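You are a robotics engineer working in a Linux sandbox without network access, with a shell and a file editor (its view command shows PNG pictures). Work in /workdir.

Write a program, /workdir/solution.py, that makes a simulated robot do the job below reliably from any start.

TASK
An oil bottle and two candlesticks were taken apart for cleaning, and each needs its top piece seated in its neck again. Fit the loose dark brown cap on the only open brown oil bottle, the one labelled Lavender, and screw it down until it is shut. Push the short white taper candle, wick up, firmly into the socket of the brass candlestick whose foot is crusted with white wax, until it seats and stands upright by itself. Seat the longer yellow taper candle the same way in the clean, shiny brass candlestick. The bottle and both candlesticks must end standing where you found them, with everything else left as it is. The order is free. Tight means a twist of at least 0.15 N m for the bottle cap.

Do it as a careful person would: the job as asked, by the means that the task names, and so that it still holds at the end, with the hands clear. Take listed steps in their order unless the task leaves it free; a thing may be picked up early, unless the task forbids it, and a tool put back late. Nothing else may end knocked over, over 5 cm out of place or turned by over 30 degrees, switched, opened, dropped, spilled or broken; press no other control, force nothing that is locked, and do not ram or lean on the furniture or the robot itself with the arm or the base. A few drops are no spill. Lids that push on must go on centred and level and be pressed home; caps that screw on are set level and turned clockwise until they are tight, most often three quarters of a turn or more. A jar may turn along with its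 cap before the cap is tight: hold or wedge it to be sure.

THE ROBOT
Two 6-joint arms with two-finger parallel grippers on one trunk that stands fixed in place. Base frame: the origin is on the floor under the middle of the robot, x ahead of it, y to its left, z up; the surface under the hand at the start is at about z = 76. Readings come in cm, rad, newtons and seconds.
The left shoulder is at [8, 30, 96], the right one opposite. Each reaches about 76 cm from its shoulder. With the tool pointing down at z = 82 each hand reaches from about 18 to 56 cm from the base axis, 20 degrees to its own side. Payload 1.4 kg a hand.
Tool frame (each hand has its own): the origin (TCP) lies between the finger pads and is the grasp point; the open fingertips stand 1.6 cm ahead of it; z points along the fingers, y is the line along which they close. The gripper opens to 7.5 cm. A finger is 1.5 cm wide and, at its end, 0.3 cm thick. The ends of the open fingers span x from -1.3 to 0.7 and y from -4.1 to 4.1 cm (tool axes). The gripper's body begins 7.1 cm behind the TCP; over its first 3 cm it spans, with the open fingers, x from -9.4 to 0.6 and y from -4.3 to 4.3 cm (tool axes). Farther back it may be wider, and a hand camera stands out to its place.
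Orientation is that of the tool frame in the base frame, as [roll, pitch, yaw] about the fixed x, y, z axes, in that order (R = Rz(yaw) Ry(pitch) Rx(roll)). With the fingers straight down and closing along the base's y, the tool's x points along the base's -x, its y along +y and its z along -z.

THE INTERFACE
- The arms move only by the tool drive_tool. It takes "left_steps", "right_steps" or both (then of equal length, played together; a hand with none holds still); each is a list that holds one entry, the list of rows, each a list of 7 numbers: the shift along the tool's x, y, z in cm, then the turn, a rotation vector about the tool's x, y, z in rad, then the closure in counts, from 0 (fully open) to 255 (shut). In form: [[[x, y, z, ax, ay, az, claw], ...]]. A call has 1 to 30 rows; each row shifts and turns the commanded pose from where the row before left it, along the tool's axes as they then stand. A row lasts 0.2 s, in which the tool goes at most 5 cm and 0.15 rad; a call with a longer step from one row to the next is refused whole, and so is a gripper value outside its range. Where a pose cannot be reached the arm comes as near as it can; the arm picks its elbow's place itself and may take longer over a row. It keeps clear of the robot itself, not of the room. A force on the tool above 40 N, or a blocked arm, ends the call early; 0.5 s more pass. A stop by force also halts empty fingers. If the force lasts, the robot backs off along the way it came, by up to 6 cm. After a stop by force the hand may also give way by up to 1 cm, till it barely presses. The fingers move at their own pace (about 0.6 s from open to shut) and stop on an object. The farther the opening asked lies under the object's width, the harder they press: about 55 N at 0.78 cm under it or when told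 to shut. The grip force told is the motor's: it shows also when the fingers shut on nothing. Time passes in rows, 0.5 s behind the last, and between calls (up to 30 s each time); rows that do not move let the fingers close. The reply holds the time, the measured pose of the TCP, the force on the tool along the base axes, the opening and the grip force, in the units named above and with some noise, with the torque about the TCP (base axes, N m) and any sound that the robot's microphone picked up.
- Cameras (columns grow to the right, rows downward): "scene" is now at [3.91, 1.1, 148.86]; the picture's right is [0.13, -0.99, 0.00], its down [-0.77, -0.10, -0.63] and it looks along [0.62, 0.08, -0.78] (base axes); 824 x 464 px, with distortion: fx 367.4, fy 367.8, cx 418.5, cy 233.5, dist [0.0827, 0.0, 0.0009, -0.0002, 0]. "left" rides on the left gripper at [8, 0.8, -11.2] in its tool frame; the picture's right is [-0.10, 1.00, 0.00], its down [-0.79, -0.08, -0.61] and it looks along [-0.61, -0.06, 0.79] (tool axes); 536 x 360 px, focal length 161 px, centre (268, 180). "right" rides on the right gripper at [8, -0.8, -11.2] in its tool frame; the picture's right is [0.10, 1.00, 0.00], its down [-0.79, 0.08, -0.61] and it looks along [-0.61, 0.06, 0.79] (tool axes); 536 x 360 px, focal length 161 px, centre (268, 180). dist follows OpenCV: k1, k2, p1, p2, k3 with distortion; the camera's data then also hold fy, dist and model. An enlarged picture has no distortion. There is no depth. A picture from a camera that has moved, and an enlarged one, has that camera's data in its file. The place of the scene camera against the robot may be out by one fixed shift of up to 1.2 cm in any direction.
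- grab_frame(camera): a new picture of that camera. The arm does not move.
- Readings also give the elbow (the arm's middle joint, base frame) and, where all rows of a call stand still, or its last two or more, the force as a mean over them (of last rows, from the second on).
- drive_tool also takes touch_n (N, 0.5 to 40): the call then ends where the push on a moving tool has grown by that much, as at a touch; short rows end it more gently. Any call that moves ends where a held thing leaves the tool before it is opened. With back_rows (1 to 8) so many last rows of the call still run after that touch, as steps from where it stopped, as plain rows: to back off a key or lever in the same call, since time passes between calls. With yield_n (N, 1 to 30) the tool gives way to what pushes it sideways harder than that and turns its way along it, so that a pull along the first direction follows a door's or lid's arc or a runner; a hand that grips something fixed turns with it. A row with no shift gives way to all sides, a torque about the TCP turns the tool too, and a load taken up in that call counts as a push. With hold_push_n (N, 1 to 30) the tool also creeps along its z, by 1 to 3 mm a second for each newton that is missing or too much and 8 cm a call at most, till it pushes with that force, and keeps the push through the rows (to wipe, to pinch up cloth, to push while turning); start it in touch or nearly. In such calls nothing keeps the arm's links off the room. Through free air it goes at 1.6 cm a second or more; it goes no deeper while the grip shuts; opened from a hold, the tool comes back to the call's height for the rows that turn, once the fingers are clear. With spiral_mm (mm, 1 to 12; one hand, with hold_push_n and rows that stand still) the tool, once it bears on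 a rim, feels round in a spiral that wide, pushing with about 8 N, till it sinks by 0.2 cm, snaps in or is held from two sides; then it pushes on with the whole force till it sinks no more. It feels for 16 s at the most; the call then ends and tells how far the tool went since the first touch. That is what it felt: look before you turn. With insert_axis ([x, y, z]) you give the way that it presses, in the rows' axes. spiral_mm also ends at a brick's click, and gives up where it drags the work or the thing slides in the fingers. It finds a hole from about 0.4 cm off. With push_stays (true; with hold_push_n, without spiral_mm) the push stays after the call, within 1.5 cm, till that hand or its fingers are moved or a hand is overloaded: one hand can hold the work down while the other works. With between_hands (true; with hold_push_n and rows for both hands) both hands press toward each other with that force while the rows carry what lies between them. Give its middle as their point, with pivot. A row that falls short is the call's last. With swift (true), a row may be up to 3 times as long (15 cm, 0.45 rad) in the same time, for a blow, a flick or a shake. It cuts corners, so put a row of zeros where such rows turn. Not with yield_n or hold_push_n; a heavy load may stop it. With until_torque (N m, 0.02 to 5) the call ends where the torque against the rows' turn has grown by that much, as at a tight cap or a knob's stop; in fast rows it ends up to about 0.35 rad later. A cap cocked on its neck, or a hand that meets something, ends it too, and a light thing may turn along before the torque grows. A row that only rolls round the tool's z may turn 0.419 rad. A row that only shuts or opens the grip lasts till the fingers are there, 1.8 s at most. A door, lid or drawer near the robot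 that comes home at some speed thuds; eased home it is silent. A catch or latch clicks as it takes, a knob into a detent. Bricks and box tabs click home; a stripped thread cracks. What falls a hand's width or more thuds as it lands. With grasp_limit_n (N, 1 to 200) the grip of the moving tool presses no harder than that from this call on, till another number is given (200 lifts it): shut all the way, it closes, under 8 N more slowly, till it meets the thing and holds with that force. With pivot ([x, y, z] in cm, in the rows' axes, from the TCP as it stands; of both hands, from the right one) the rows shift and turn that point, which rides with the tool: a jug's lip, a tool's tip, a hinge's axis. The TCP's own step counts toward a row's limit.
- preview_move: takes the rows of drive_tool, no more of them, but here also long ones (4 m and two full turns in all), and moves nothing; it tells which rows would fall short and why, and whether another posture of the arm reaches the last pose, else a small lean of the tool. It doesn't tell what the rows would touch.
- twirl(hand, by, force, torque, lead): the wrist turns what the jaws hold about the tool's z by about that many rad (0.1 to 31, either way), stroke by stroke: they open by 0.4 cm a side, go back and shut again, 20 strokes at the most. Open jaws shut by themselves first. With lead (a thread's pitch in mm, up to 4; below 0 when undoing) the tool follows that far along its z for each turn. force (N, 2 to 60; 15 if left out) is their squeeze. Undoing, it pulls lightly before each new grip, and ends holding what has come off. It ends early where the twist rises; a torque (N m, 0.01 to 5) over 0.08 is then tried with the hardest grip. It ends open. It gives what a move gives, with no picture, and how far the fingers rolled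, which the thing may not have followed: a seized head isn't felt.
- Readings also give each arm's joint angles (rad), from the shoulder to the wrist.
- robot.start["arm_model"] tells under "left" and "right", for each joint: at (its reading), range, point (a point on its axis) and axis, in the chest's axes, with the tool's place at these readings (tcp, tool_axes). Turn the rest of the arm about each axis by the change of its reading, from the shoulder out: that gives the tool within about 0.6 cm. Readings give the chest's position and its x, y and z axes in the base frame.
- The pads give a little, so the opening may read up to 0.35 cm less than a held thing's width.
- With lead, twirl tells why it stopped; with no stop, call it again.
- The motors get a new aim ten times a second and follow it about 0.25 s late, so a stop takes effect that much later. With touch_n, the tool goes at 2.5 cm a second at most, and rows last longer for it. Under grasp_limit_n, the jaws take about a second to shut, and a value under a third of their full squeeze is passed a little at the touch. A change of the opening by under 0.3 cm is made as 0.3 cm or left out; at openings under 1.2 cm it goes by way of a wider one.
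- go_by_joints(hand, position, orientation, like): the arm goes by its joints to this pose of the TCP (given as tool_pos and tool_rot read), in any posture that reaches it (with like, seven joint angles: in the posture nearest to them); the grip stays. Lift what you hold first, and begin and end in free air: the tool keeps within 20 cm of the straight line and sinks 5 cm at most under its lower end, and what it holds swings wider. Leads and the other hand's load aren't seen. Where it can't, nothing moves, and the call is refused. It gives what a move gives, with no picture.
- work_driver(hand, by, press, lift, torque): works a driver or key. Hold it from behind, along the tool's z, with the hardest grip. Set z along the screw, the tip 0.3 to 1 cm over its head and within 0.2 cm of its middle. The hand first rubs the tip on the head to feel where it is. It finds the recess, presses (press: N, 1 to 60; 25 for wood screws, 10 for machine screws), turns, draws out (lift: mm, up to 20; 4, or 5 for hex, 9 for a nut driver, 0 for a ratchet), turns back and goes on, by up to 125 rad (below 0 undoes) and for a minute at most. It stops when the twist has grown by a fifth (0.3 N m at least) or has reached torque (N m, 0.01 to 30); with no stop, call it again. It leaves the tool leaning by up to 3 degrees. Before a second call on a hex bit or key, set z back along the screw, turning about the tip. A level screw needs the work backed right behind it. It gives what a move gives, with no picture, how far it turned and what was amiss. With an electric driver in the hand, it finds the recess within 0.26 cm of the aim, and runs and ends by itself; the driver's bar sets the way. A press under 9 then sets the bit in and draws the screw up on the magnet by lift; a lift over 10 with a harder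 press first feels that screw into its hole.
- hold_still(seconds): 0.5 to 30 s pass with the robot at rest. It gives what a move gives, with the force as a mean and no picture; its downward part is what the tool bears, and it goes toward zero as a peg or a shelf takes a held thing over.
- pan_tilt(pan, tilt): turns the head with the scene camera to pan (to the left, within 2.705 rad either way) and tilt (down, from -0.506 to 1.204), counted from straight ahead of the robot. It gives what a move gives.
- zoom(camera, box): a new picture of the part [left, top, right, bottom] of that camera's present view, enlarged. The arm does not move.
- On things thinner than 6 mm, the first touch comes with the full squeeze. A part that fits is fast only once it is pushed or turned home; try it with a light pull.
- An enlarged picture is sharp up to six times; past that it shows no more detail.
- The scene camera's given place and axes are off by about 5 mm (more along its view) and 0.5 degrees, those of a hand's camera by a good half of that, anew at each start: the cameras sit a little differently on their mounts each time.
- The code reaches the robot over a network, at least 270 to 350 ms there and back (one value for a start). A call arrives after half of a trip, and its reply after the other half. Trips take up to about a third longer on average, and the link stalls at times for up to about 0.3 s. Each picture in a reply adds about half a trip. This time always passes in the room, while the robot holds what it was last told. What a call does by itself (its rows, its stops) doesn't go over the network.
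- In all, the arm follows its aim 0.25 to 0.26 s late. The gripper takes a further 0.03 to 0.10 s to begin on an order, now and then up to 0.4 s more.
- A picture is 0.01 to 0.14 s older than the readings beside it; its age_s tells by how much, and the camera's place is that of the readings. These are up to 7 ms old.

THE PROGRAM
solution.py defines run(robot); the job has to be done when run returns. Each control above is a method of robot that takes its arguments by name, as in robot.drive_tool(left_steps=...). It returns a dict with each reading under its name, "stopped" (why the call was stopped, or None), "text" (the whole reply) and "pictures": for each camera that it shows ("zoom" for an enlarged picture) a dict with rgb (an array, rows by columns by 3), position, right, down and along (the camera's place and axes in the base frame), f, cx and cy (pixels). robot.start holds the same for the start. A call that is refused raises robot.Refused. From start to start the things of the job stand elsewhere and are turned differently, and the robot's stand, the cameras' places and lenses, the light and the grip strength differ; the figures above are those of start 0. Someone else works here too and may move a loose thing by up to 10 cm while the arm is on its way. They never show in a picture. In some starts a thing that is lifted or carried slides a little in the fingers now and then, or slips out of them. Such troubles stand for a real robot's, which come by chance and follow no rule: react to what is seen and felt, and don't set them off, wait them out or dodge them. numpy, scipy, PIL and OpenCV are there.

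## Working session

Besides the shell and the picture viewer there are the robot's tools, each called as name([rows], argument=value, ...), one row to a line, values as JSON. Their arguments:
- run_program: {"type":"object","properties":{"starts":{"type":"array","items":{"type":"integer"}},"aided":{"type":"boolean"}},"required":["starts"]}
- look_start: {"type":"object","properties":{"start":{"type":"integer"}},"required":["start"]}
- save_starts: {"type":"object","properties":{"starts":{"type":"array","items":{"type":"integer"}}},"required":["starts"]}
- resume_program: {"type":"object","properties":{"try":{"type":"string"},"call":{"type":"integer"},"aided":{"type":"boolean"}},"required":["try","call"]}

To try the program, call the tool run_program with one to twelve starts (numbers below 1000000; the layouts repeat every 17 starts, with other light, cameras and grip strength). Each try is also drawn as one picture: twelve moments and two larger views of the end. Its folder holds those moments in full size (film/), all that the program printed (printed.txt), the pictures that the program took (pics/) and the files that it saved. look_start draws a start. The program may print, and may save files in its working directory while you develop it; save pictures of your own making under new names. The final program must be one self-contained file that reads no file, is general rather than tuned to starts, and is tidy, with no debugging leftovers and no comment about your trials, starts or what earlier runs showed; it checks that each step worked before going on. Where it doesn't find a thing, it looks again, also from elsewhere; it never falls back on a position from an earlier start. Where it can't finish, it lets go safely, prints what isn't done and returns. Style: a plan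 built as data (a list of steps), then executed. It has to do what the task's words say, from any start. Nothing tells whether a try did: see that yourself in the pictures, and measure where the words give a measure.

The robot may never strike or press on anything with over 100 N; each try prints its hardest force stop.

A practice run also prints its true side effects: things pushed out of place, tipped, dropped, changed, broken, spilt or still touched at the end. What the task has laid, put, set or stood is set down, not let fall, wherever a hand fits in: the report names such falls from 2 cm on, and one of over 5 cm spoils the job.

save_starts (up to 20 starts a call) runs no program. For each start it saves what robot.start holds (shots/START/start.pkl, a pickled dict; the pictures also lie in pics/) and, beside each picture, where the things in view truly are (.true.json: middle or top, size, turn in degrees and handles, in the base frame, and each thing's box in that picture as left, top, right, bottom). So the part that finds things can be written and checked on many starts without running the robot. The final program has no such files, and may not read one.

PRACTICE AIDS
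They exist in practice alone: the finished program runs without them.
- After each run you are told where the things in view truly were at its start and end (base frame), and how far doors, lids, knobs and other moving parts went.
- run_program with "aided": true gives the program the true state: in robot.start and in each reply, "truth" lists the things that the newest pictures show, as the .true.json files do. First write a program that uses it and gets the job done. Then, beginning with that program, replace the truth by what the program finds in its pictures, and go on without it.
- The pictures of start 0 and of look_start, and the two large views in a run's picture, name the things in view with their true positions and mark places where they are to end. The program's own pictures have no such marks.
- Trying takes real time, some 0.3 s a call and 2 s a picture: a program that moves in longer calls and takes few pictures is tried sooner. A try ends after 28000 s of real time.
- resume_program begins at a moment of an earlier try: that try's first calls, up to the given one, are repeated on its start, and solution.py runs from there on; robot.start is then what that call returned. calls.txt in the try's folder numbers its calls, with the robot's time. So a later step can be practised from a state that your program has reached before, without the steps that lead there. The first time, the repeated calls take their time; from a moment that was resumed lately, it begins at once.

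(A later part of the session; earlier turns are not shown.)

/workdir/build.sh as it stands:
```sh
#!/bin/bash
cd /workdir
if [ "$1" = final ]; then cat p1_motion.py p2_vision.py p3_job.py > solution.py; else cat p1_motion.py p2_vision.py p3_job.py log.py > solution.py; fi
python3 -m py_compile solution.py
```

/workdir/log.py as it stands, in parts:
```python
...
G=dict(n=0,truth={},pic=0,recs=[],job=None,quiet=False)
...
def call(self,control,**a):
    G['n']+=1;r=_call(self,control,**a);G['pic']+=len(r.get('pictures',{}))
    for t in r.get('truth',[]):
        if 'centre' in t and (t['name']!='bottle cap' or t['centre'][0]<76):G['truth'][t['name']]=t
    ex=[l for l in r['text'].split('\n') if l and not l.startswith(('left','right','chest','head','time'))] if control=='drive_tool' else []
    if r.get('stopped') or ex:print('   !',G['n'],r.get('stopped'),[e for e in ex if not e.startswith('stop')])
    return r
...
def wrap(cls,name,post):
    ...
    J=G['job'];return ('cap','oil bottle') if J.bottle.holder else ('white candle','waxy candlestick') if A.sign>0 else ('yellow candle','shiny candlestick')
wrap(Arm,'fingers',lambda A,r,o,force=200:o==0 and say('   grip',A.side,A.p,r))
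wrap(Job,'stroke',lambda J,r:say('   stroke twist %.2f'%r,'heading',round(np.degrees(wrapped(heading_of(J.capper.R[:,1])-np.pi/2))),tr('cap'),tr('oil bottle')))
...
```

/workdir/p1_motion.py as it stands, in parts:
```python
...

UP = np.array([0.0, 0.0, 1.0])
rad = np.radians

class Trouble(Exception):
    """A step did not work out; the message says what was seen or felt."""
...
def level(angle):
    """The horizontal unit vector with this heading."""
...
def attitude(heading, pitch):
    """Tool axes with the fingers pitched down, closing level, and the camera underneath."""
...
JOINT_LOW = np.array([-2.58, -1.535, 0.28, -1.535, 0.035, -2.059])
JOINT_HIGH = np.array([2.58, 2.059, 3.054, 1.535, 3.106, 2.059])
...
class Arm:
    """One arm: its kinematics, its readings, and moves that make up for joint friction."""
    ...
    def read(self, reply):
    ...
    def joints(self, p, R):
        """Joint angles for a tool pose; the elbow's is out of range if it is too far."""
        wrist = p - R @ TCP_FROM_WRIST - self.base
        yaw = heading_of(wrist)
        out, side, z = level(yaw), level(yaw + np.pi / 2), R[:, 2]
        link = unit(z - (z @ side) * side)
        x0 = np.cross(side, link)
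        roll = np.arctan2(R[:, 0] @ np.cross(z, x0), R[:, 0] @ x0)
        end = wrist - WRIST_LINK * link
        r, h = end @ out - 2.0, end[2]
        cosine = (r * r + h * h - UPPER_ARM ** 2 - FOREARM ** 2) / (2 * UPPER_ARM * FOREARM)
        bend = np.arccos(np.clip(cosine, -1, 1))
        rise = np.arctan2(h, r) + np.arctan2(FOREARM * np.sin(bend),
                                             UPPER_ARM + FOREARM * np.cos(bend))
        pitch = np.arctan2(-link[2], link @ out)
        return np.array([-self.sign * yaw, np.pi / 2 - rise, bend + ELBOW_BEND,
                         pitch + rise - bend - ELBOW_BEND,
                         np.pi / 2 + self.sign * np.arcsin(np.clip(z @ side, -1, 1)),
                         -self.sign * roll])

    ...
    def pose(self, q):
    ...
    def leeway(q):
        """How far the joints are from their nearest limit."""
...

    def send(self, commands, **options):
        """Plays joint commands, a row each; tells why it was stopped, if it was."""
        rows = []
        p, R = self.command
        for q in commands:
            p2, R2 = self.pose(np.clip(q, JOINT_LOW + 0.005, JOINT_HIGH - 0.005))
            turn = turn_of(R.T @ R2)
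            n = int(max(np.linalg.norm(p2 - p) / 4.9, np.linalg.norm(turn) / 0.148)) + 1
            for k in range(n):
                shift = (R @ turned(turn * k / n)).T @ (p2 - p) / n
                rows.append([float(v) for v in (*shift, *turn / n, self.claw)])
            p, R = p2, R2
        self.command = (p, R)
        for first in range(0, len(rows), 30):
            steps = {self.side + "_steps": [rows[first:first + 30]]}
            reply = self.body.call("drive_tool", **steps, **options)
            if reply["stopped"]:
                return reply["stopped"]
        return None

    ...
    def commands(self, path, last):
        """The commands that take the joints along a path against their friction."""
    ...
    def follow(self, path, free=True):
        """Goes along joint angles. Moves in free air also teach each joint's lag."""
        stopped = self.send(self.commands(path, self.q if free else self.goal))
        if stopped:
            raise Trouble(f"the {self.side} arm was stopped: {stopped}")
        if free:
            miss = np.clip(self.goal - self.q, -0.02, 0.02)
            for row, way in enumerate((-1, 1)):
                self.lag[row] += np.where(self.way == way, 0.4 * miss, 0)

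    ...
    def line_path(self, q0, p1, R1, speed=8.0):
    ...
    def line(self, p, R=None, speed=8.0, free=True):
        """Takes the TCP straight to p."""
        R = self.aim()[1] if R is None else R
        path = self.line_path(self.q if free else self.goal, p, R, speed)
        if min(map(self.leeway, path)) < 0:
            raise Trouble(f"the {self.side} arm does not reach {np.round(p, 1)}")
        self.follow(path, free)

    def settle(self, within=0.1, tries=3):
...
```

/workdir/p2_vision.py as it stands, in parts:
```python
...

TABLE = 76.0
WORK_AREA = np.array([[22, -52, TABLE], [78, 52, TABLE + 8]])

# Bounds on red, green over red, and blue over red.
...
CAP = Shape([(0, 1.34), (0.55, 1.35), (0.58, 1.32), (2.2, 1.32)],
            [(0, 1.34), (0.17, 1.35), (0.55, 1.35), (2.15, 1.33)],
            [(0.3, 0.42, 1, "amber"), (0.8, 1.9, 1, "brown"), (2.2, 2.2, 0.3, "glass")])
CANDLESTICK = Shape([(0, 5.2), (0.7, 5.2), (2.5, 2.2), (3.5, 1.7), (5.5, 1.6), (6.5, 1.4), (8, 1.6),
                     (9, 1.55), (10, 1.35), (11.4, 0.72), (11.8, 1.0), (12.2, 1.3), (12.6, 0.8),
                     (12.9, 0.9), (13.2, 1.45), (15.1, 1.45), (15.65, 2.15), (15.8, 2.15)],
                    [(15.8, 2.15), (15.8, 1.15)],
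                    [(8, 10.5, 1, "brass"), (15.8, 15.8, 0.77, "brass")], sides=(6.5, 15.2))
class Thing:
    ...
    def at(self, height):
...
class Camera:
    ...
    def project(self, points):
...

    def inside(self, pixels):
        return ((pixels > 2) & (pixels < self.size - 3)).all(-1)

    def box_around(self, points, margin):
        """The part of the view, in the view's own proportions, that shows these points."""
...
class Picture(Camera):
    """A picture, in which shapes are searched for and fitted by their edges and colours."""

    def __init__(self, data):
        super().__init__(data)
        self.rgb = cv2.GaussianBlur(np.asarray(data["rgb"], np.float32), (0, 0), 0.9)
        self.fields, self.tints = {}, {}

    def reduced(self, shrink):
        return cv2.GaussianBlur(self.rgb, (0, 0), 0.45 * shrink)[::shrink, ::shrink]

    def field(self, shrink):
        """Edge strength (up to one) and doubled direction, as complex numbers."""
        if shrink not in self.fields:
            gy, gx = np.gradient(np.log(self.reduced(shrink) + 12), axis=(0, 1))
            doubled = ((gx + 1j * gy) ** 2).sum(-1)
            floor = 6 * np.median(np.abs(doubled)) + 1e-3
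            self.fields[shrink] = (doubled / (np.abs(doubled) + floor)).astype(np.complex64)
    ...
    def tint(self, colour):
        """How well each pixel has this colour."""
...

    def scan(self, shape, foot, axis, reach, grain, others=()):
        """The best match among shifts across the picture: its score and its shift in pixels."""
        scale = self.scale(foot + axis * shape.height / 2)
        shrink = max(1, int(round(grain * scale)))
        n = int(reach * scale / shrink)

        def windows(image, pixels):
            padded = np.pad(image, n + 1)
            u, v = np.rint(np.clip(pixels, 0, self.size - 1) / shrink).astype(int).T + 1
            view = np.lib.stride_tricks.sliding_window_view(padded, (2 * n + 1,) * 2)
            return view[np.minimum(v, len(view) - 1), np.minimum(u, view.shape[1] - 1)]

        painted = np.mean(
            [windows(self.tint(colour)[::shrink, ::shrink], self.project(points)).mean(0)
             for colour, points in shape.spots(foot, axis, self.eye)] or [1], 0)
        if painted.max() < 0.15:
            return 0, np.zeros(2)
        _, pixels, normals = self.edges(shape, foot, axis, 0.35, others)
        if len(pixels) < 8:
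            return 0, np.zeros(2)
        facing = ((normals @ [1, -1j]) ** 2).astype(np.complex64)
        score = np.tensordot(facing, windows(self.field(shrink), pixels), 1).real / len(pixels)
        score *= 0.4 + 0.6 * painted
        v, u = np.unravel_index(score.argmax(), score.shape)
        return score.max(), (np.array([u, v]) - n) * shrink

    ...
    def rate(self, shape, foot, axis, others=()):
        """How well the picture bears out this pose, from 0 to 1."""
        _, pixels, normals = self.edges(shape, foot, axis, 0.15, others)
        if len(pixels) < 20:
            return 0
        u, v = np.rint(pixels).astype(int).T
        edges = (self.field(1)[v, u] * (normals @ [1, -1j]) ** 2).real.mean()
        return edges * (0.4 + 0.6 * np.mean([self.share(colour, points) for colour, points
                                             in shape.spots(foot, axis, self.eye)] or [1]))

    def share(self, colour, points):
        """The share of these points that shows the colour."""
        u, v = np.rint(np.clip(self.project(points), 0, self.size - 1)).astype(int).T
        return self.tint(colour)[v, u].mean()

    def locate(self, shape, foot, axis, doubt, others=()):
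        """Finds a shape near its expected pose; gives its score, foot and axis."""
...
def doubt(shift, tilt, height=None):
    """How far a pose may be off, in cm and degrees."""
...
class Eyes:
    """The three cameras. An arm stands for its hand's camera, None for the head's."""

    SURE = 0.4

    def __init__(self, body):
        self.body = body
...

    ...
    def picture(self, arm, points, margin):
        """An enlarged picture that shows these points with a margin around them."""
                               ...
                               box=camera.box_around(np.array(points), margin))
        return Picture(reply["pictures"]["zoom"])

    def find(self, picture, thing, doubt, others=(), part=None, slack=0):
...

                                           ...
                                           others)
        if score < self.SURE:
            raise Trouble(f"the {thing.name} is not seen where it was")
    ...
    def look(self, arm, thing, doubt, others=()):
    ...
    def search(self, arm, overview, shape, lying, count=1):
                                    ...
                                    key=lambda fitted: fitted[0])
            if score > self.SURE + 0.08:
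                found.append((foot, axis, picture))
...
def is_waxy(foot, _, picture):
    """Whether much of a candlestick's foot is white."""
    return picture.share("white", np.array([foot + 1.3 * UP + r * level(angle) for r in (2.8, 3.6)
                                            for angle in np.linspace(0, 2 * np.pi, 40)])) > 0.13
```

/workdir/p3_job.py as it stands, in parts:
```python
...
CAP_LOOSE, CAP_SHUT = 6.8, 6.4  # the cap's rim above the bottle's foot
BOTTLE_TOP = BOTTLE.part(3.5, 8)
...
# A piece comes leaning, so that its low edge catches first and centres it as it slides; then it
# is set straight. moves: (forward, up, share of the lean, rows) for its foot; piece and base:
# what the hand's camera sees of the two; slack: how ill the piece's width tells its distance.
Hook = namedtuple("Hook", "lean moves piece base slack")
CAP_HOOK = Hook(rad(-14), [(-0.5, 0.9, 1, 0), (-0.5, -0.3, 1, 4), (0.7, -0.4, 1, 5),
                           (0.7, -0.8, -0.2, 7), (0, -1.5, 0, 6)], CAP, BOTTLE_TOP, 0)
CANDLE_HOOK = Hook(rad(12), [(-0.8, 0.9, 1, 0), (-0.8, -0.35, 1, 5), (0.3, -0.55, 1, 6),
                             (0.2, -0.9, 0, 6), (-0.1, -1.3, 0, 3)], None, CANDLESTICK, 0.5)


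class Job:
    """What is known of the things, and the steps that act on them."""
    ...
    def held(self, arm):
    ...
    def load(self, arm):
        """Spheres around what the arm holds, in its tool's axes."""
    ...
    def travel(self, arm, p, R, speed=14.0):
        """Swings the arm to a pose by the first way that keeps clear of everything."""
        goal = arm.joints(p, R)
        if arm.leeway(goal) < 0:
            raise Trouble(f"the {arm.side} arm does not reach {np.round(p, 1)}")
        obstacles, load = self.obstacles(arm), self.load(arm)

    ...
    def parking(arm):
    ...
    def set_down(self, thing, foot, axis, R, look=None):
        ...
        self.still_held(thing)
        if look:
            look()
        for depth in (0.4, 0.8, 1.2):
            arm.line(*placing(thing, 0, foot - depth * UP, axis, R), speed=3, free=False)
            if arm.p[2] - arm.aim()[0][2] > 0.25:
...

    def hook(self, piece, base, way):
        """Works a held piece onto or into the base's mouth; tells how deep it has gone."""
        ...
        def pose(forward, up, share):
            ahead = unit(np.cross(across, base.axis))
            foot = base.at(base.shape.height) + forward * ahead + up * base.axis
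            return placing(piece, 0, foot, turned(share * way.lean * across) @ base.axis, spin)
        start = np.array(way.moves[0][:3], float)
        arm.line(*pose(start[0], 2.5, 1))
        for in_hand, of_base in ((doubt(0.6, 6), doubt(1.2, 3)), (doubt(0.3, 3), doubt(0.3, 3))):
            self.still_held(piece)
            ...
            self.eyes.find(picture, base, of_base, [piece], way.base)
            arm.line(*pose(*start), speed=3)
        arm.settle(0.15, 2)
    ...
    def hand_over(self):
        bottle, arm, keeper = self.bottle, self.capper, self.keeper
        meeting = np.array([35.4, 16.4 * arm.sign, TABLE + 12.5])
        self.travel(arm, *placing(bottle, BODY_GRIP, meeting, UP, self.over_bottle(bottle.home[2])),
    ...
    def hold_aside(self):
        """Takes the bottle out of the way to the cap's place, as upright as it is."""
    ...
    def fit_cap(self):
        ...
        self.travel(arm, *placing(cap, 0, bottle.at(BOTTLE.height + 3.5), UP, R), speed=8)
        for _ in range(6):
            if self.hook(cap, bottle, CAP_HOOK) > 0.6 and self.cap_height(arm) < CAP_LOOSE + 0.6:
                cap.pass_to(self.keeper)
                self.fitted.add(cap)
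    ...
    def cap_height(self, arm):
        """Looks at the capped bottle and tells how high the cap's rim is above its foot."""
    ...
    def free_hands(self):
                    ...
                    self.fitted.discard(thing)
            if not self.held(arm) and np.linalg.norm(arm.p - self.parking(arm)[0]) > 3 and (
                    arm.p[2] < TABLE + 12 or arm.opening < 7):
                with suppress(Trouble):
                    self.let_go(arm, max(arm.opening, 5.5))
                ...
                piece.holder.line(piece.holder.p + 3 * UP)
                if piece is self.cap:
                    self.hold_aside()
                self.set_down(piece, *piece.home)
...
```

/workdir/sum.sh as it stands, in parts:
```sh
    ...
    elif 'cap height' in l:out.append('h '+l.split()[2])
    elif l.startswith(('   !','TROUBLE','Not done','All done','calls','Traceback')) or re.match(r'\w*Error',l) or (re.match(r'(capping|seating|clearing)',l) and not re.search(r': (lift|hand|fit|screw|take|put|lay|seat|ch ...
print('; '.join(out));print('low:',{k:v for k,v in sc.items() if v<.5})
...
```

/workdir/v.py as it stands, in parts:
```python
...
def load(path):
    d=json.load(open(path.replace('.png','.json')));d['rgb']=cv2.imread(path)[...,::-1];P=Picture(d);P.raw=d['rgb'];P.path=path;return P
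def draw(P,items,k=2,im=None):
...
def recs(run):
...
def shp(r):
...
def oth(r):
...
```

```bash
cd /workdir && cut -c1-700 runs/033*/printed.txt | grep -v '^\. '
```

```text
stopped in row 18 (right hand): the held thing left the tool; the commanded pose is now the measured one 375.9 ['time_s: 375.9', 'right_tool_pos: [52.52, -10.28, 92.64]', 'right_tool_rot: [2.667, 0.669, 2.964]', 'right_force: [-0.5, -1.7, -2.9]', 'right_torque: [0.04, 0.12, 0.02]', 'right_gripper_width: 0.0', 'right_finger_force: 43.3', 'right_joint angles: [0.323, 0.41, 0.0, 1.723, 0.218, 1.435, 0.389]', 'right_elbow: [17.91, -25.99, 120.19]', "right joints allow a turn about the tool's z of: [1.571, -2.443]", 'stopped in row 18 (right hand): the held thing left the tool; the commanded pose is now the measured one']
at [ 52.52 -10.28  92.64] [18.54 23.48 98.87 12.42 82.2  22.36]
   dither: off [0.13 0.07 0.07] [ 0.04 -0.3  -0.04]
gbj 385.5 [0.   0.01 0.  ] 0.0
   dither: off [ 0.03 -0.09 -0.03] [-0.03 -0.17  0.23]
calls 193 pics 0
```

```bash
cd /workdir; python3 - <<'EOF'
import json
T=json.load(open('/workdir/shots/8/pics/000_scene.true.json'))['things']
for t in T:
    if 'card' not in t['name'] and 'centre' in t:print(t['name'],t['centre'],t['size'],end=' | ')
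EOF
python3 - <<'EOF'
exec(''.join(open(f'/workdir/{f}').read() for f in ('p1_motion.py','p2_vision.py','p3_job.py')))
np.set_printoptions(precision=2,suppress=True,linewidth=190)
A=Arm.__new__(Arm);A.sign=-1;A.base=np.array([6,-30,96.])
print()
for pitch in (0,3,6):
  for m in ([35.4,16.4,88.5],[35.4,16.4,90.5],[37,15,89.5]):
    R=attitude(rad(60),rad(pitch));print(pitch,m,[np.round(np.minimum(A.joints(np.array(m)-b*R[:,2],R)-JOINT_LOW,JOINT_HIGH-A.joints(np.array(m)-b*R[:,2],R)),2) for b in (0.5,8.5)])
EOF
```

```text
lavender oil bottle [44.8, -3.1, 80.0] [3.4, 3.4, 8.0] | white taper candle [40.7, 30.0, 77.0] [2.1, 2.0, 8.5] | yellow taper candle [38.5, -21.0, 77.0] [2.1, 2.0, 13.0] | waxy candlestick [56.0, 22.0, 83.9] [9.1, 9.1, 15.8] | bottle cap [39.0, 13.0, 77.1] [2.7, 2.7, 2.2] | brass candlestick [56.0, -13.0, 83.9] [9.1, 9.1, 15.8] | candle lighter [75.7, -36.2, 76.9] [22.5, 4.3, 1.8] | jasper chip [76.6, 24.7, 76.3] [3.3, 2.4, 0.5] | 
0 [35.4, 16.4, 88.5] [array([1.59, 1.33, 0.85, 0.17, 1.48, 2.06]), array([ 1.61,  1.44,  0.5 , -0.07,  1.46,  2.06])]
0 [35.4, 16.4, 90.5] [array([1.59, 1.4 , 0.84, 0.23, 1.48, 2.06]), array([1.61, 1.54, 0.49, 0.02, 1.46, 2.06])]
0 [37, 15, 89.5] [array([1.65, 1.37, 0.83, 0.19, 1.42, 2.06]), array([ 1.68,  1.5 ,  0.48, -0.03,  1.39,  2.06])]
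3 [35.4, 16.4, 88.5] [array([1.59, 1.37, 0.85, 0.27, 1.48, 2.06]), array([1.61, 1.53, 0.5 , 0.07, 1.46, 2.06])]
3 [35.4, 16.4, 90.5] [array([1.59, 1.44, 0.85, 0.34, 1.48, 2.06]), array([1.61, 1.62, 0.5 , 0.16, 1.46, 2.06])]
3 [37, 15, 89.5] [array([1.65, 1.41, 0.84, 0.3 , 1.42, 2.05]), array([1.68, 1.58, 0.49, 0.11, 1.39, 2.05])]
6 [35.4, 16.4, 88.5] [array([1.59, 1.41, 0.87, 0.37, 1.48, 2.05]), array([1.61, 1.6 , 0.51, 0.21, 1.46, 2.05])]
6 [35.4, 16.4, 90.5] [array([1.59, 1.48, 0.87, 0.44, 1.48, 2.05]), array([1.61, 1.69, 0.52, 0.31, 1.46, 2.05])]
6 [37, 15, 89.5] [array([1.65, 1.45, 0.85, 0.4 , 1.42, 2.05]), array([1.68, 1.65, 0.51, 0.26, 1.39, 2.04])]
```

View /workdir/shots/8/pics/000_scene.png

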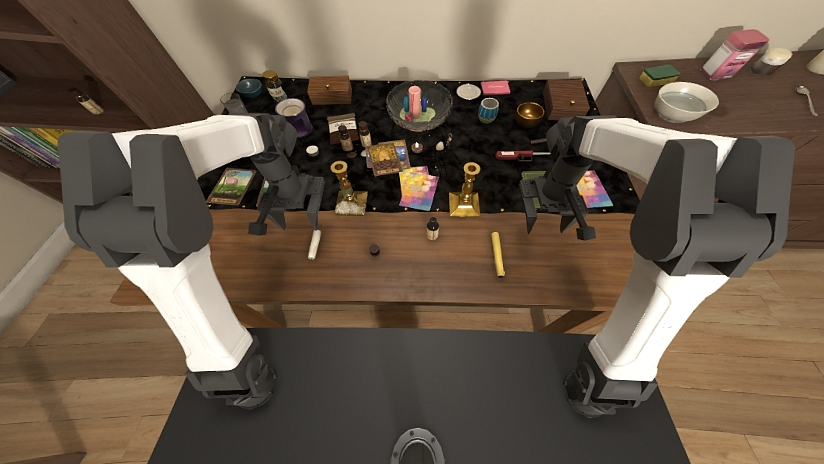

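```bash
cd /workdir && python3 - <<'EOF'
def edit(path,*pairs):
    s=open(path).read()
    for a,b in pairs:
        assert s.count(a)==1,(path,s.count(a),a)
        s=s.replace(a,b)
    open(path,'w').write(s)
open('ed.py','w').write('''def edit(path,*pairs):
    s=open(path).read()
    for a,b in pairs:
        assert s.count(a)==1,(path,s.count(a),a)
        s=s.replace(a,b)
    open(path,'w').write(s)
''')
edit('p1_motion.py',
('''UP = np.array([0.0, 0.0, 1.0])
''','''TABLE = 76.0
UP = np.array([0.0, 0.0, 1.0])
'''),
('''    def send(self, commands, **options):''','''    def reachable(self, q):
        """These joint angles, eased back within their limits if they are just beyond."""
        if self.leeway(q) < -0.15:
            raise Trouble(f"the {self.side} arm does not reach {np.round(self.pose(q)[0], 1)}")
        return np.clip(q, JOINT_LOW + 0.02, JOINT_HIGH - 0.02)

    def send(self, commands, **options):'''),
('''        stopped = self.send(self.commands(path, self.q if free else self.goal))
''','''        path = [self.reachable(q) for q in path]
        stopped = self.send(self.commands(path, self.q if free else self.goal))
'''),
('''        if free:
            miss''','''        if free and self.p[2] > TABLE + 3:
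            miss'''),
('''        path = self.line_path(self.q if free else self.goal, p, R, speed)
        if min(map(self.leeway, path)) < 0:
            raise Trouble(f"the {self.side} arm does not reach {np.round(p, 1)}")
        self.follow(path, free)
''','''        self.follow(self.line_path(self.q if free else self.goal, p, R, speed), free)
'''),
('''        """Joint angles for a tool pose; the elbow's is out of range if it is too far."""''','''        """Joint angles for a tool pose; the elbow's is out of range if that is too far."""'''),
('''        bend = np.arccos(np.clip(cosine, -1, 1))
''','''        bend = np.arccos(max(cosine, -1)) if cosine < 1 else -np.arccosh(cosine)
'''))
edit('p2_vision.py',
('''TABLE = 76.0
''',''),
('''    """A picture, in which shapes are searched for and fitted by their edges and colours."""

    def __init__(self, data):
        super().__init__(data)
''','''    """A picture, in which shapes are searched for and fitted by their edges and colours.

    lowest: the slope below the camera's axis from which the hand blocks the view.
    """

    def __init__(self, data, lowest=np.inf):
        super().__init__(data)
        self.limit = np.minimum(self.size - 3, [np.inf, self.centre[1] + lowest * self.f])
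'''),
('''    def inside(self, pixels):
        return ((pixels > 2) & (pixels < self.size - 3)).all(-1)

''',''),
('''    def reduced(self, shrink):''','''    def inside(self, pixels):
        return ((pixels > 2) & (pixels < self.limit)).all(-1)

    def reduced(self, shrink):'''),
('''    def scan(self, shape, foot, axis, reach, grain, others=()):''','''    def colours(self, shape, foot, axis):
        """Each of the shape's colours that is in view, with pixels that should show it."""
        spots = [(colour, self.project(points))
                 for colour, points in shape.spots(foot, axis, self.eye)]
        return [(colour, pixels[self.inside(pixels)]) for colour, pixels in spots
                if self.inside(pixels).any()]

    def scan(self, shape, foot, axis, reach, grain, others=()):'''),
('''        painted = np.mean(
            [windows(self.tint(colour)[::shrink, ::shrink], self.project(points)).mean(0)
             for colour, points in shape.spots(foot, axis, self.eye)] or [1], 0)
''','''        painted = np.mean([windows(self.tint(colour)[::shrink, ::shrink], pixels).mean(0)
                           for colour, pixels in self.colours(shape, foot, axis)] or [1], 0)
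'''),
('''        return edges * (0.4 + 0.6 * np.mean([self.share(colour, points) for colour, points
                                             in shape.spots(foot, axis, self.eye)] or [1]))

    def share(self, colour, points):
        """The share of these points that shows the colour."""
        u, v = np.rint(np.clip(self.project(points), 0, self.size - 1)).astype(int).T
''','''        painted = np.mean([self.share(*spots) for spots in self.colours(shape, foot, axis)] or [1])
        return edges * (0.4 + 0.6 * painted)

    def share(self, colour, pixels):
        """The share of these pixels that shows the colour."""
        u, v = np.rint(np.clip(pixels, 0, self.size - 1)).astype(int).T
'''),
('''    SURE = 0.4
''','''    STILL_THERE, FOUND = 0.33, 0.48  # the scores at which a fit is believed
'''),
('''        return Picture(reply["pictures"]["zoom"])''','''        return Picture(reply["pictures"]["zoom"], 0.41 if arm else np.inf)'''),
('if score < self.SURE:','if score < self.STILL_THERE:'),
('if score > self.SURE + 0.08:','if score > self.FOUND:'),
('''    return picture.share("white", np.array([foot + 1.3 * UP + r * level(angle) for r in (2.8, 3.6)
                                            for angle in np.linspace(0, 2 * np.pi, 40)])) > 0.13''',
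'''    points = np.array([foot + 1.3 * UP + r * level(angle)
                       for r in (2.8, 3.6) for angle in np.linspace(0, 2 * np.pi, 40)])
    return picture.share("white", picture.project(points)) > 0.13'''))
EOF
sed -i 's/P=Picture(d);/P=Picture(d,.41 if d["position"][2]<135 else np.inf);/' v.py
python3 - <<'EOF'
from v import *
# re-run the close looks offline with the new mask
import collections
S=collections.defaultdict(list)
for run in ['031_start16','031_start15','031_start11','031_start22','031_start13']:
    for r in recs(run):
        if r['eye'][2]<135 and r['step'] in('lift_candle','turn_candle','lift_bottle','hand_over','put_back','take_back'):
            P=load(r['path']);s,f,a=P.locate(shp(r),r['foot'],r['axis'],r['doubt'],oth(r))
            S[r['step'],r['name'],r['doubt'][0]].append('%.2f>%.2f(%.1f)'%(r['out'][0],s,np.linalg.norm(f-r['out'][1])))
for k,v in S.items():print(*k,*v[:9])
EOF
```

```text
hand_over oil bottle 1.8 0.70>0.70(0.0) 0.68>0.68(0.0) 0.61>0.61(0.0) 0.60>0.60(0.0) 0.63>0.63(0.0)
hand_over oil bottle 0.4 0.71>0.71(0.0) 0.65>0.65(0.0) 0.70>0.70(0.0) 0.67>0.67(0.0) 0.70>0.70(0.0)
take_back cap 1.3 0.75>0.75(0.0) 0.71>0.71(0.0) 0.73>0.73(0.0) 0.76>0.76(0.0) 0.76>0.76(0.0)
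take_back cap 0.4 0.79>0.79(0.0) 0.67>0.67(0.0) 0.68>0.68(0.0) 0.65>0.65(0.0) 0.66>0.66(0.0)
put_back cap 0.6 0.58>0.58(0.0) 0.55>0.55(0.0) 0.52>0.52(0.0) 0.58>0.58(0.0) 0.59>0.59(0.0) 0.65>0.65(0.0)
put_back oil bottle 0.1 0.58>0.58(0.0) 0.61>0.61(0.0) 0.39>0.39(0.0) 0.44>0.44(0.0) 0.65>0.65(0.0) 0.55>0.55(0.0)
turn_candle white candle 1.3 0.78>0.78(0.0) 0.81>0.81(0.0) 0.86>0.86(0.0) 0.77>0.77(0.0) -0.01>-0.01(0.0)
turn_candle white candle 0.4 0.85>0.85(0.0) 0.81>0.81(0.0) 0.83>0.83(0.0) 0.75>0.75(0.0)
lift_candle white candle 1.3 0.79>0.79(0.0) 0.79>0.79(0.0) 0.86>0.86(0.0) 0.74>0.74(0.0) 0.78>0.78(0.0)
lift_candle white candle 0.4 0.73>0.73(0.0) 0.83>0.83(0.0) 0.85>0.85(0.0) 0.77>0.77(0.0) 0.86>0.86(0.0)
turn_candle yellow candle 1.3 0.70>0.70(0.0) 0.85>0.85(0.0) 0.85>0.85(0.0) 0.12>0.12(0.0) 0.92>0.92(0.0) 0.74>0.74(0.0) 0.89>0.89(0.0)
turn_candle yellow candle 0.4 0.01>0.01(0.0) 0.84>0.84(0.0) 0.72>0.72(0.0) -0.01>-0.01(0.0) 0.77>0.77(0.0) 0.82>0.82(0.0)
lift_candle yellow candle 1.3 0.70>0.70(0.0) 0.71>0.71(0.0) 0.70>0.70(0.0) 0.70>0.70(0.0) 0.75>0.75(0.0) 0.75>0.75(0.0) 0.75>0.75(0.0) 0.77>0.77(0.0) 0.77>0.77(0.0)
lift_candle yellow candle 0.4 0.39>0.47(0.0) 0.38>0.48(0.0) 0.38>0.46(0.0) 0.37>0.48(0.0) 0.40>0.49(0.5) 0.40>0.52(0.0) 0.40>0.53(0.0) 0.43>0.51(0.0) 0.46>0.57(0.0)
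```

```bash
cd /workdir && python3 - <<'EOF'
from ed import edit
edit('p3_job.py',
('''        goal = arm.joints(p, R)
        if arm.leeway(goal) < 0:
            raise Trouble(f"the {arm.side} arm does not reach {np.round(p, 1)}")
''','''        goal = arm.reachable(arm.joints(p, R))
'''),
('''# is set straight. moves: (forward, up, share of the lean, rows) for its foot; piece and base:
# what the hand's camera sees of the two; slack: how ill the piece's width tells its distance.
Hook = namedtuple("Hook", "lean moves piece base slack")
CAP_HOOK = Hook(rad(-14), [(-0.5, 0.9, 1, 0), (-0.5, -0.3, 1, 4), (0.7, -0.4, 1, 5),
                           (0.7, -0.8, -0.2, 7), (0, -1.5, 0, 6)], CAP, BOTTLE_TOP, 0)
CANDLE_HOOK = Hook(rad(12), [(-0.8, 0.9, 1, 0), (-0.8, -0.35, 1, 5), (0.3, -0.55, 1, 6),
                             (0.2, -0.9, 0, 6), (-0.1, -1.3, 0, 3)], None, CANDLESTICK, 0.5)
''','''# is set straight. hover: the height from which the two are first looked at; moves: (forward, up,
# share of the lean, rows) for its foot; piece and base: what the hand's camera sees of the two;
# slack: how ill the piece's width tells its distance.
Hook = namedtuple("Hook", "lean hover moves piece base slack")
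CAP_HOOK = Hook(rad(-14), 2.5, [(-0.4, 0.9, 1, 0), (-0.4, -0.3, 1, 4), (0.85, -0.4, 1, 5),
                                (0.8, -0.8, -0.2, 7), (0, -1.5, 0, 6)], CAP, BOTTLE_TOP, 0)
CANDLE_HOOK = Hook(rad(12), 3.5, [(-0.8, 0.9, 1, 0), (-0.8, -0.35, 1, 5), (0.3, -0.55, 1, 6),
                                  (0.2, -0.9, 0, 6), (-0.1, -1.3, 0, 3)], None, CANDLESTICK, 0.5)
NUDGES = (0, 0.35, -0.35, 0, 0.7, -0.7)  # along the line of sight, for one try after another
'''),
('''    def hook(self, piece, base, way):''','''    def hook(self, piece, base, way, nudge):'''),
('''base.at(base.shape.height) + forward * ahead + up * base.axis''','''base.at(base.shape.height) + (forward + nudge) * ahead + up * base.axis'''),
('''        arm.line(*pose(start[0], 2.5, 1))
        for in_hand, of_base in ((doubt(0.6, 6), doubt(1.2, 3)), (doubt(0.3, 3), doubt(0.3, 3))):''',
'''        arm.line(*pose(start[0], way.hover, 1))
        for in_hand, of_base in ((doubt(0.7, 6), doubt(1.2, 3)), (doubt(0.12, 2), doubt(0.3, 3))):'''),
('''            arm.line(*pose(*start), speed=3)''','''            arm.line(*pose(*start), speed=4)'''),
('''        for _ in range(6):
            if self.hook(cap, bottle, CAP_HOOK) > 0.6 and self.cap_height(arm) < CAP_LOOSE + 0.6:
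''','''        for nudge in NUDGES:
            if (self.hook(cap, bottle, CAP_HOOK, nudge) > 0.6
                    and self.cap_height(arm) < CAP_LOOSE + 0.6):
'''),
('''        for _ in range(6):
            if self.hook(candle, stick, way) > 0.7:''','''        for nudge in NUDGES:
            if self.hook(candle, stick, way, nudge) > 0.6:'''),
('TABLE + 12.5])','TABLE + 13.5])'),
('''        if look:
            look()
''','''        if look:
            with suppress(Trouble):
                look()
'''),
('''            if not self.held(arm) and np.linalg.norm(arm.p - self.parking(arm)[0]) > 3 and (
                    arm.p[2] < TABLE + 12 or arm.opening < 7):
''','''            if not self.held(arm) and np.linalg.norm(arm.p - self.parking(arm)[0]) > 3:
'''),
('''                if piece is self.cap:
                    self.hold_aside()''','''                if piece is self.cap and self.bottle.holder:
                    self.hold_aside()'''),
)
edit('log.py',
('''wrap(Arm,'fingers',''','''_st=Job.still_held
def st(t):
    if t.holder.opening<1:print('   ! slipped',t.name,t.holder.p)
    _st(t)
Job.still_held=staticmethod(st)
wrap(Arm,'fingers','''),
('''print('   !',G['n'],r.get('stopped'),[e for e in ex if not e.startswith('stop')])''','''print('   !',G['n'],str(r.get('stopped'))[:70],[e for e in ex if not e.startswith('stop')],self.left.p,self.right.p)'''),
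('''if l and not l.startswith(('left','right','chest','head','time'))]''','''if l and not l.startswith(('left_','right_','left joints','right joints','chest','head','time'))]'''))
EOF
sed -i 's/l.strip()\[:110\]/re.sub(r"stopped in |the held thing | \\(\\w+ hand\\)|; the comm.*? \\[\\]|the \\w+ arm was stopped.*|(capping|seating) the [a-z ]+: ","",l.strip())[:120]/' sum.sh
echo '{}' > dev.json; ./build.sh; python3 dry.py 2>&1 | tail -20
```

```text
0  calls 142 rows 966 3.4s ok
1  calls 142 rows 1010 3.5s ok
2  calls 142 rows 991 4.0s ok
3  calls 143 rows 976 4.6s ok
4  calls 143 rows 981 4.2s ok
5  calls 142 rows 990 3.9s ok
6  calls 142 rows 987 4.4s ok
7  calls 142 rows 1025 3.4s ok
8  calls 143 rows 991 3.2s ok
9  calls 145 rows 1005 3.4s ok
10  calls 142 rows 999 3.3s ok
11  calls 142 rows 986 3.6s ok
12  calls 142 rows 983 3.1s ok
13  calls 142 rows 988 3.4s ok
14  calls 142 rows 998 3.0s ok
15  calls 142 rows 1006 3.2s ok
16  calls 142 rows 993 3.7s ok
```

run_program(starts=[101,102,103,104,105,106,107,108,109,110,111,112], aided=true)

```text
start 101: the program ran to its end; ended at 431 s after 209 calls; force stops 0; side effects: none; picture: runs/034_start101/film.png
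truly, at the start (base frame, cm): lavender oil bottle middle [51.3, 4.9, 80.0], turned 105.0 degrees; white taper candle middle [45.7, 35.0, 77.0], turned -90.0 degrees; waxy candlestick socket top [61.0, 27.0, 89.6], turned -89.0 degrees; yellow taper candle middle [43.5, -16.0, 77.0], turned -90.0 degrees; brass candlestick socket top [61.0, -8.0, 89.6], turned -97.0 degrees; bottle cap middle [44.0, 18.0, 77.1], turned -90.0 degrees; waxy candlestick middle [61.0, 27.0, 83.9], turned -90.0 degrees; trust card middle [67.0, -32.6, 76.9], its own corners [[59.8, -27.9, 76.8], [60.0, -37.5, 76.8], [74.2, -37.3, 76.9], [74.0, -27.6, 76.9]], 100% lying open; brass candlestick middle [61.0, -8.0, 83.9], turned -90.0 degrees; marbled listen card middle [67.5, -46.5, 76.1], its own corners [[59.9, -42.4, 76.0], [60.9, -52.1, 76.0], [75.1, -50.6, 76.0], [74.1, -40.9, 76.0]], 100% lying open; shelter card middle [66.4, 51.1, 76.2], its own corners [[59.0, 55.5, 76.1], [59.6, 45.8, 76.1], [73.8, 46.7, 76.1], [73.2, 56.4, 76.1]], 100% lying open; marbled begin card middle [66.4, 5.9, 76.1], its own corners [[60.5, 12.1, 76.0], [58.4, 2.6, 76.0], [72.3, -0.4, 76.0], [74.3, 9.1, 76.1]], 100% lying open; marbled breathe card middle [69.4, 7.3, 76.0], its own corners [[61.7, 11.1, 76.0], [63.1, 1.5, 76.0], [77.1, 3.5, 76.0], [75.7, 13.1, 76.0]], 100% lying open; hive card middle [79.6, 18.1, 76.8], its own corners [[71.4, 20.7, 77.1], [74.2, 11.5, 76.3], [87.8, 15.6, 76.4], [85.0, 24.8, 77.1]], 100% lying open; candle lighter middle [80.7, -31.2, 76.9], turned -90.0 degrees; jasper chip middle [81.6, 29.7, 76.3], turned -70.0 degrees
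truly, at the end (base frame, cm): lavender oil bottle middle [50.9, 5.1, 80.0], turned 106.0 degrees; white taper candle middle [61.0, 27.0, 93.8], turned 115.0 degrees; waxy candlestick socket top [61.0, 27.0, 89.6], turned -89.0 degrees; yellow taper candle middle [61.0, -8.0, 96.1], turned 114.0 degrees; brass candlestick socket top [61.0, -8.0, 89.6], turned -97.0 degrees
                                                                                                                                                                                                                                                                                                                                                                                                                                                                                                                                                                                                                                                                                                                                                                                                                                                                                                                                                                                                                                                                                                                                                                                                                                                                                                                                                                                                                                                                                                                                                                                                                                                                                                                                                                                                                                                                                                                                                                                                                                                                                                   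                                                                                                                                                                                                                                                                                                                                                                                                                                                                                               .

start 102: the program ran to its end; ended at 401 s after 206 calls; force stops 0; side effects: none; picture: runs/034_start102/film.png
truly, at the start (base frame, cm): lavender oil bottle middle [42.3, 12.9, 80.0], turned 140.0 degrees; white taper candle middle [40.7, 35.0, 77.0], turned -90.0 degrees; waxy candlestick socket top [56.0, 27.0, 89.6], turned -89.0 degrees; yellow taper candle middle [38.5, -16.0, 77.0], turned -90.0 degrees; brass candlestick socket top [56.0, -8.0, 89.6], turned -97.0 degrees; bottle cap middle [39.0, 18.0, 77.1], turned -90.0 degrees; waxy candlestick middle [56.0, 27.0, 83.9], turned -90.0 degrees; trust card middle [62.0, -32.6, 76.9], its own corners [[54.8, -27.9, 76.8], [55.0, -37.5, 76.8], [69.2, -37.3, 76.9], [69.0, -27.6, 76.9]], 100% lying open; moss card middle [62.0, -32.5, 76.8], its own corners [[54.8, -27.8, 76.8], [55.0, -37.5, 76.8], [69.2, -37.2, 76.8], [69.0, -27.5, 76.8]], 100% lying open; brass candlestick middle [56.0, -8.0, 83.9], turned -90.0 degrees; marbled listen card middle [62.5, -46.5, 76.1], its own corners [[54.9, -42.4, 76.0], [55.9, -52.1, 76.0], [70.1, -50.6, 76.0], [69.1, -40.9, 76.0]], 100% lying open; shelter card middle [61.4, 51.1, 76.2], its own corners [[54.0, 55.5, 76.1], [54.6, 45.8, 76.1], [68.8, 46.7, 76.1],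 [68.2, 56.4, 76.1]], 100% lying open; purple stone middle [62.5, 51.0, 77.0], turned 145.0 degrees; marbled begin card middle [61.4, 5.9, 76.1], its own corners [[55.5, 12.1, 76.0], [53.4, 2.6, 76.0], [67.3, -0.4, 76.0], [69.3, 9.1, 76.1]], 100% lying open; marbled breathe card middle [64.4, 7.3, 76.0], its own corners [[56.7, 11.1, 76.0], [58.1, 1.5, 76.0], [72.1, 3.5, 76.0], [70.7, 13.1, 76.0]], 100% lying open; lighter trigger middle [75.4, -28.4, 76.9], slid to -0.0 (shut 0.0, open 0.9)
truly, at the end (base frame, cm): lavender oil bottle middle [41.4, 13.1, 80.0], turned 139.0 degrees; white taper candle middle [56.1, 27.0, 93.8], turned 82.0 degrees; waxy candlestick socket top [56.0, 27.0, 89.6], turned -88.0 degrees; yellow taper candle middle [56.1, -8.0, 96.1], turned 112.0 degrees; brass candlestick socket top [56.1, -8.0, 89.6], turned -97.0 degrees; shelter card middle [61.4, 51.1, 76.2], its own corners [[54.0, 55.5, 76.1], [54.6, 45.8, 76.1], [68.8, 46.7, 76.1], [68.2, 56.4, 76.1]], 100% lying open; rain card middle [61.5, 50.9, 76.1], its own corners [[54.1, 55.3, 76.1], [54.7, 45.6, 76.1], [68.9, 46.6, 76.1], [68.2, 56.3, 76.1]], 100% lying open; purple stone middle [62.5, 51.0, 77.0], turned 145.0 degrees; marbled listen card middle [62.5, -46.5, 76.1], its own corners [[54.9, -42.4, 76.0], [55.9, -52.1, 76.0], [70.1, -50.6, 76.0], [69.1, -40.9, 76.0]], 100% lying open; renewal card middle [61.9, 64.9, 76.2], its own corners [[55.2, 70.3, 76.1], [54.5, 60.6, 76.1], [68.6, 59.5, 76.1], [69.4, 69.2, 76.1]], 100% lying open; pink stone middle [63.0, 65.0, 77.0], turned -74.0 degrees; waxy candlestick middle [56.0, 27.0, 83.9], turned -90.0 degrees
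truly, parts that move: lighter trigger slides from 0 (shut) to 9 (open) mm: -0 at the start, -0 to -0 on the way, -0 at the end
                                                                                                                                                                                                                                                                                                                                                                                                                                                                                                                                                                                                                                                                                                                                                                                                                                                                                                                                                                                                                                                                                                                                                                                                                                                                                                                                                                                                                                                                                                                                                                                                                                                                                                                                                                                                                                                                                                                                                                                                                                                                                                                                                                                                                                                                                                                                                               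                                                                                                                                                                                                                                   .

start 103: the program ran to its end; ended at 392 s after 197 calls; force stops 0; side effects: yellow taper is still touched; picture: runs/034_start103/film.png
truly, at the start (base frame, cm): lavender oil bottle middle [51.3, 6.5, 80.0], turned -6.0 degrees; white taper candle middle [50.7, 30.0, 77.0], turned -90.0 degrees; waxy candlestick socket top [66.0, 22.0, 89.6], turned -89.0 degrees; yellow taper candle middle [48.5, -21.0, 77.0], turned -90.0 degrees; brass candlestick socket top [66.0, -13.0, 89.6], turned -97.0 degrees; bottle cap middle [49.0, 13.0, 77.1], turned -90.0 degrees; waxy candlestick middle [66.0, 22.0, 83.9], turned -90.0 degrees; brass candlestick middle [66.0, -13.0, 83.9], turned -90.0 degrees; trust card middle [72.0, -37.6, 76.9], its own corners [[64.8, -32.9, 76.8], [65.0, -42.5, 76.8], [79.2, -42.3, 76.9], [79.0, -32.6, 76.9]], 100% lying open; shelter card middle [71.4, 46.1, 76.2], its own corners [[64.0, 50.5, 76.1], [64.6, 40.8, 76.1], [78.8, 41.7, 76.1], [78.2, 51.4, 76.1]], 100% lying open; purple stone middle [72.5, 46.0, 77.0], turned 145.0 degrees; marbled listen card middle [72.5, -51.5, 76.1], its own corners [[64.9, -47.4, 76.0], [65.9, -57.1, 76.0], [80.1, -55.6, 76.0], [79.1, -45.9, 76.0]], 100% lying open; marbled begin card middle [71.4, 0.9, 76.1], its own corners [[65.5, 7.1, 76.0], [63.4, -2.4, 76.0], [77.3, -5.4, 76.0], [79.3, 4.1, 76.1]], 100% lying open
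truly, at the end (base frame, cm): lavender oil bottle middle [50.8, 6.9, 80.0], turned -19.0 degrees; white taper candle middle [66.1, 22.0, 93.8], turned 81.0 degrees; waxy candlestick socket top [66.0, 22.0, 89.6], turned -88.0 degrees; yellow taper candle middle [66.2, -12.7, 98.6], turned 31.0 degrees; brass candlestick socket top [66.0, -13.0, 89.6], turned -97.0 degrees; brass candlestick middle [66.0, -13.0, 83.9], turned -90.0 degrees; marbled begin card middle [71.4, 0.9, 76.1], its own corners [[65.5, 7.1, 76.0], [63.4, -2.4, 76.0], [77.3, -5.4, 76.0], [79.3, 4.1, 76.1]], 100% lying open; marbled breathe card middle [74.4, 2.3, 76.0], its own corners [[66.7, 6.1, 76.0], [68.1, -3.5, 76.0], [82.1, -1.5, 76.0], [80.7, 8.1, 76.0]], 100% lying open; bottle cap middle [50.8, 6.9, 83.5], turned 161.0 degrees; trust card middle [72.0, -37.6, 76.9], its own corners [[64.8, -32.9, 76.8], [65.0, -42.5, 76.8], [79.2, -42.3, 76.9], [79.0, -32.6, 76.9]], 100% lying open; hand bell middle [91.6, -9.3, 78.8], turned -90.0 degrees; quartz crystal middle [90.6, -5.8, 77.5], turned -90.0 degrees; candle lighter middle [85.7, -36.2, 76.9], turned -90.0 degrees; lighter trigger middle [85.4, -33.4, 76.9], slid to -0.0 (shut 0.0, open 0.9); orange tealight middle [90.0, 2.1, 76.6], turned -90.0 degrees; morning card middle [87.0, 10.1, 76.1], its own corners [[79.1, 13.6, 76.0], [80.9, 4.0, 76.1], [94.8, 6.6, 76.0], [93.1, 16.1, 76.0]], 100% lying open
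truly, parts that move: lighter trigger slides from 0 (shut) to 9 (open) mm: -0 at the start, -0 to -0 on the way, -0 at the end
                                                                                                                                                                                                                                                                                                                                                                                                                                                                                                                                                                                                                                                                                                                                                                                                                                                                                                                                                                                                                                                                                                                                                                                                                                                                                                                                                                                                                                                                                                                                                                                                                                                                                                                                                                                                                                                                                                                                                                                                                                                                                                                                                                                                                                                                                                                                                               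                                                                                                                                                                                                                                   .

start 104: the program ran to its end; ended at 535 s after 276 calls; force stops 0; side effects: none; picture: runs/034_start104/film.png
truly, at the start (base frame, cm): lavender oil bottle middle [51.3, 5.2, 80.0], turned 54.0 degrees; white taper candle middle [45.7, 30.0, 77.0], turned -90.0 degrees; waxy candlestick socket top [61.0, 22.0, 89.6], turned -89.0 degrees; yellow taper candle middle [43.5, -21.0, 77.0], turned -90.0 degrees; brass candlestick socket top [61.0, -13.0, 89.6], turned -97.0 degrees; bottle cap middle [44.0, 13.0, 77.1], turned -90.0 degrees; waxy candlestick middle [61.0, 22.0, 83.9], turned -90.0 degrees; brass candlestick middle [61.0, -13.0, 83.9], turned -90.0 degrees; trust card middle [67.0, -37.6, 76.9], its own corners [[59.8, -32.9, 76.8], [60.0, -42.5, 76.8], [74.2, -42.3, 76.9], [74.0, -32.6, 76.9]], 100% lying open; shelter card middle [66.4, 46.1, 76.2], its own corners [[59.0, 50.5, 76.1], [59.6, 40.8, 76.1], [73.8, 41.7, 76.1], [73.2, 51.4, 76.1]], 100% lying open; purple stone middle [67.5, 46.0, 77.0], turned 145.0 degrees; marbled listen card middle [67.5, -51.5, 76.1], its own corners [[59.9, -47.4, 76.0], [60.9, -57.1, 76.0], [75.1, -55.6, 76.0], [74.1, -45.9, 76.0]], 100% lying open; marbled begin card middle [66.4, 0.9, 76.1], its own corners [[60.5, 7.1, 76.0], [58.4, -2.4, 76.0], [72.3, -5.4, 76.0], [74.3, 4.1, 76.1]], 100% lying open; renewal card middle [66.9, 59.9, 76.2], its own corners [[60.2, 65.3, 76.1], [59.5, 55.6, 76.1], [73.6, 54.5, 76.1], [74.4, 64.2, 76.1]], 100% lying open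; marbled breathe card middle [69.4, 2.3, 76.0], its own corners [[61.7, 6.1, 76.0], [63.1, -3.5, 76.0], [77.1, -1.5, 76.0], [75.7, 8.1, 76.0]], 100% lying open; lighter trigger middle [80.4, -33.4, 76.9], slid to -0.0 (shut 0.0, open 0.9)
truly, at the end (base frame, cm): lavender oil bottle middle [50.9, 5.4, 80.0], turned 60.0 degrees; white taper candle middle [61.0, 22.0, 93.8], turned 47.0 degrees; waxy candlestick socket top [61.0, 22.0, 89.6], turned -88.0 degrees; yellow taper candle middle [60.9, -13.0, 96.1], turned -62.0 degrees; brass candlestick socket top [61.0, -13.0, 89.6], turned -97.0 degrees
truly, parts that move: lighter trigger slides from 0 (shut) to 9 (open) mm: -0 at the start, -0 to -0 on the way, -0 at the end
                                                                                                                                                                                                                                                                                                                                                                                                                                                                                                                                                                                                                                                                                                                                                                                                                                                                                                                                                                                                                                                                                                                                                                                                                                                                                                                                                                                                                                                                                                                                                                                                                                                                                                                  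                                                                                                                                                                                                                                                                                                                                                                                                                                                                                                                                                                                                                                                                                                                                                                                                                                                                                .

start 105: the program ran to its end; ended at 477 s after 242 calls; force stops 0; side effects: none; picture: runs/034_start105/film.png
truly, at the start (base frame, cm): lavender oil bottle middle [46.9, 9.0, 80.0], turned 117.0 degrees; white taper candle middle [40.7, 30.0, 77.0], turned -90.0 degrees; waxy candlestick socket top [56.0, 22.0, 89.6], turned -89.0 degrees; yellow taper candle middle [38.5, -21.0, 77.0], turned -90.0 degrees; brass candlestick socket top [56.0, -13.0, 89.6], turned -97.0 degrees; waxy candlestick middle [56.0, 22.0, 83.9], turned -90.0 degrees; bottle cap middle [39.0, 13.0, 77.1], turned -90.0 degrees; brass candlestick middle [56.0, -13.0, 83.9], turned -90.0 degrees; trust card middle [62.0, -37.6, 76.9], its own corners [[54.8, -32.9, 76.8], [55.0, -42.5, 76.8], [69.2, -42.3, 76.9], [69.0, -32.6, 76.9]], 100% lying open; shelter card middle [61.4, 46.1, 76.2], its own corners [[54.0, 50.5,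 76.1], [54.6, 40.8, 76.1], [68.8, 41.7, 76.1], [68.2, 51.4, 76.1]], 100% lying open; purple stone middle [62.5, 46.0, 77.0], turned 145.0 degrees; marbled listen card middle [62.5, -51.5, 76.1], its own corners [[54.9, -47.4, 76.0], [55.9, -57.1, 76.0], [70.1, -55.6, 76.0], [69.1, -45.9, 76.0]], 100% lying open; lighter trigger middle [75.4, -33.4, 76.9], slid to -0.0 (shut 0.0, open 0.9); candle lighter middle [75.7, -36.2, 76.9], turned -90.0 degrees; marbled begin card middle [61.4, 0.9, 76.1], its own corners [[55.5, 7.1, 76.0], [53.4, -2.4, 76.0], [67.3, -5.4, 76.0], [69.3, 4.1, 76.1]], 100% lying open; renewal card middle [61.9, 59.9, 76.2], its own corners [[55.2, 65.3, 76.1], [54.5, 55.6, 76.1], [68.6, 54.5, 76.1], [69.4, 64.2, 76.1]], 100% lying open
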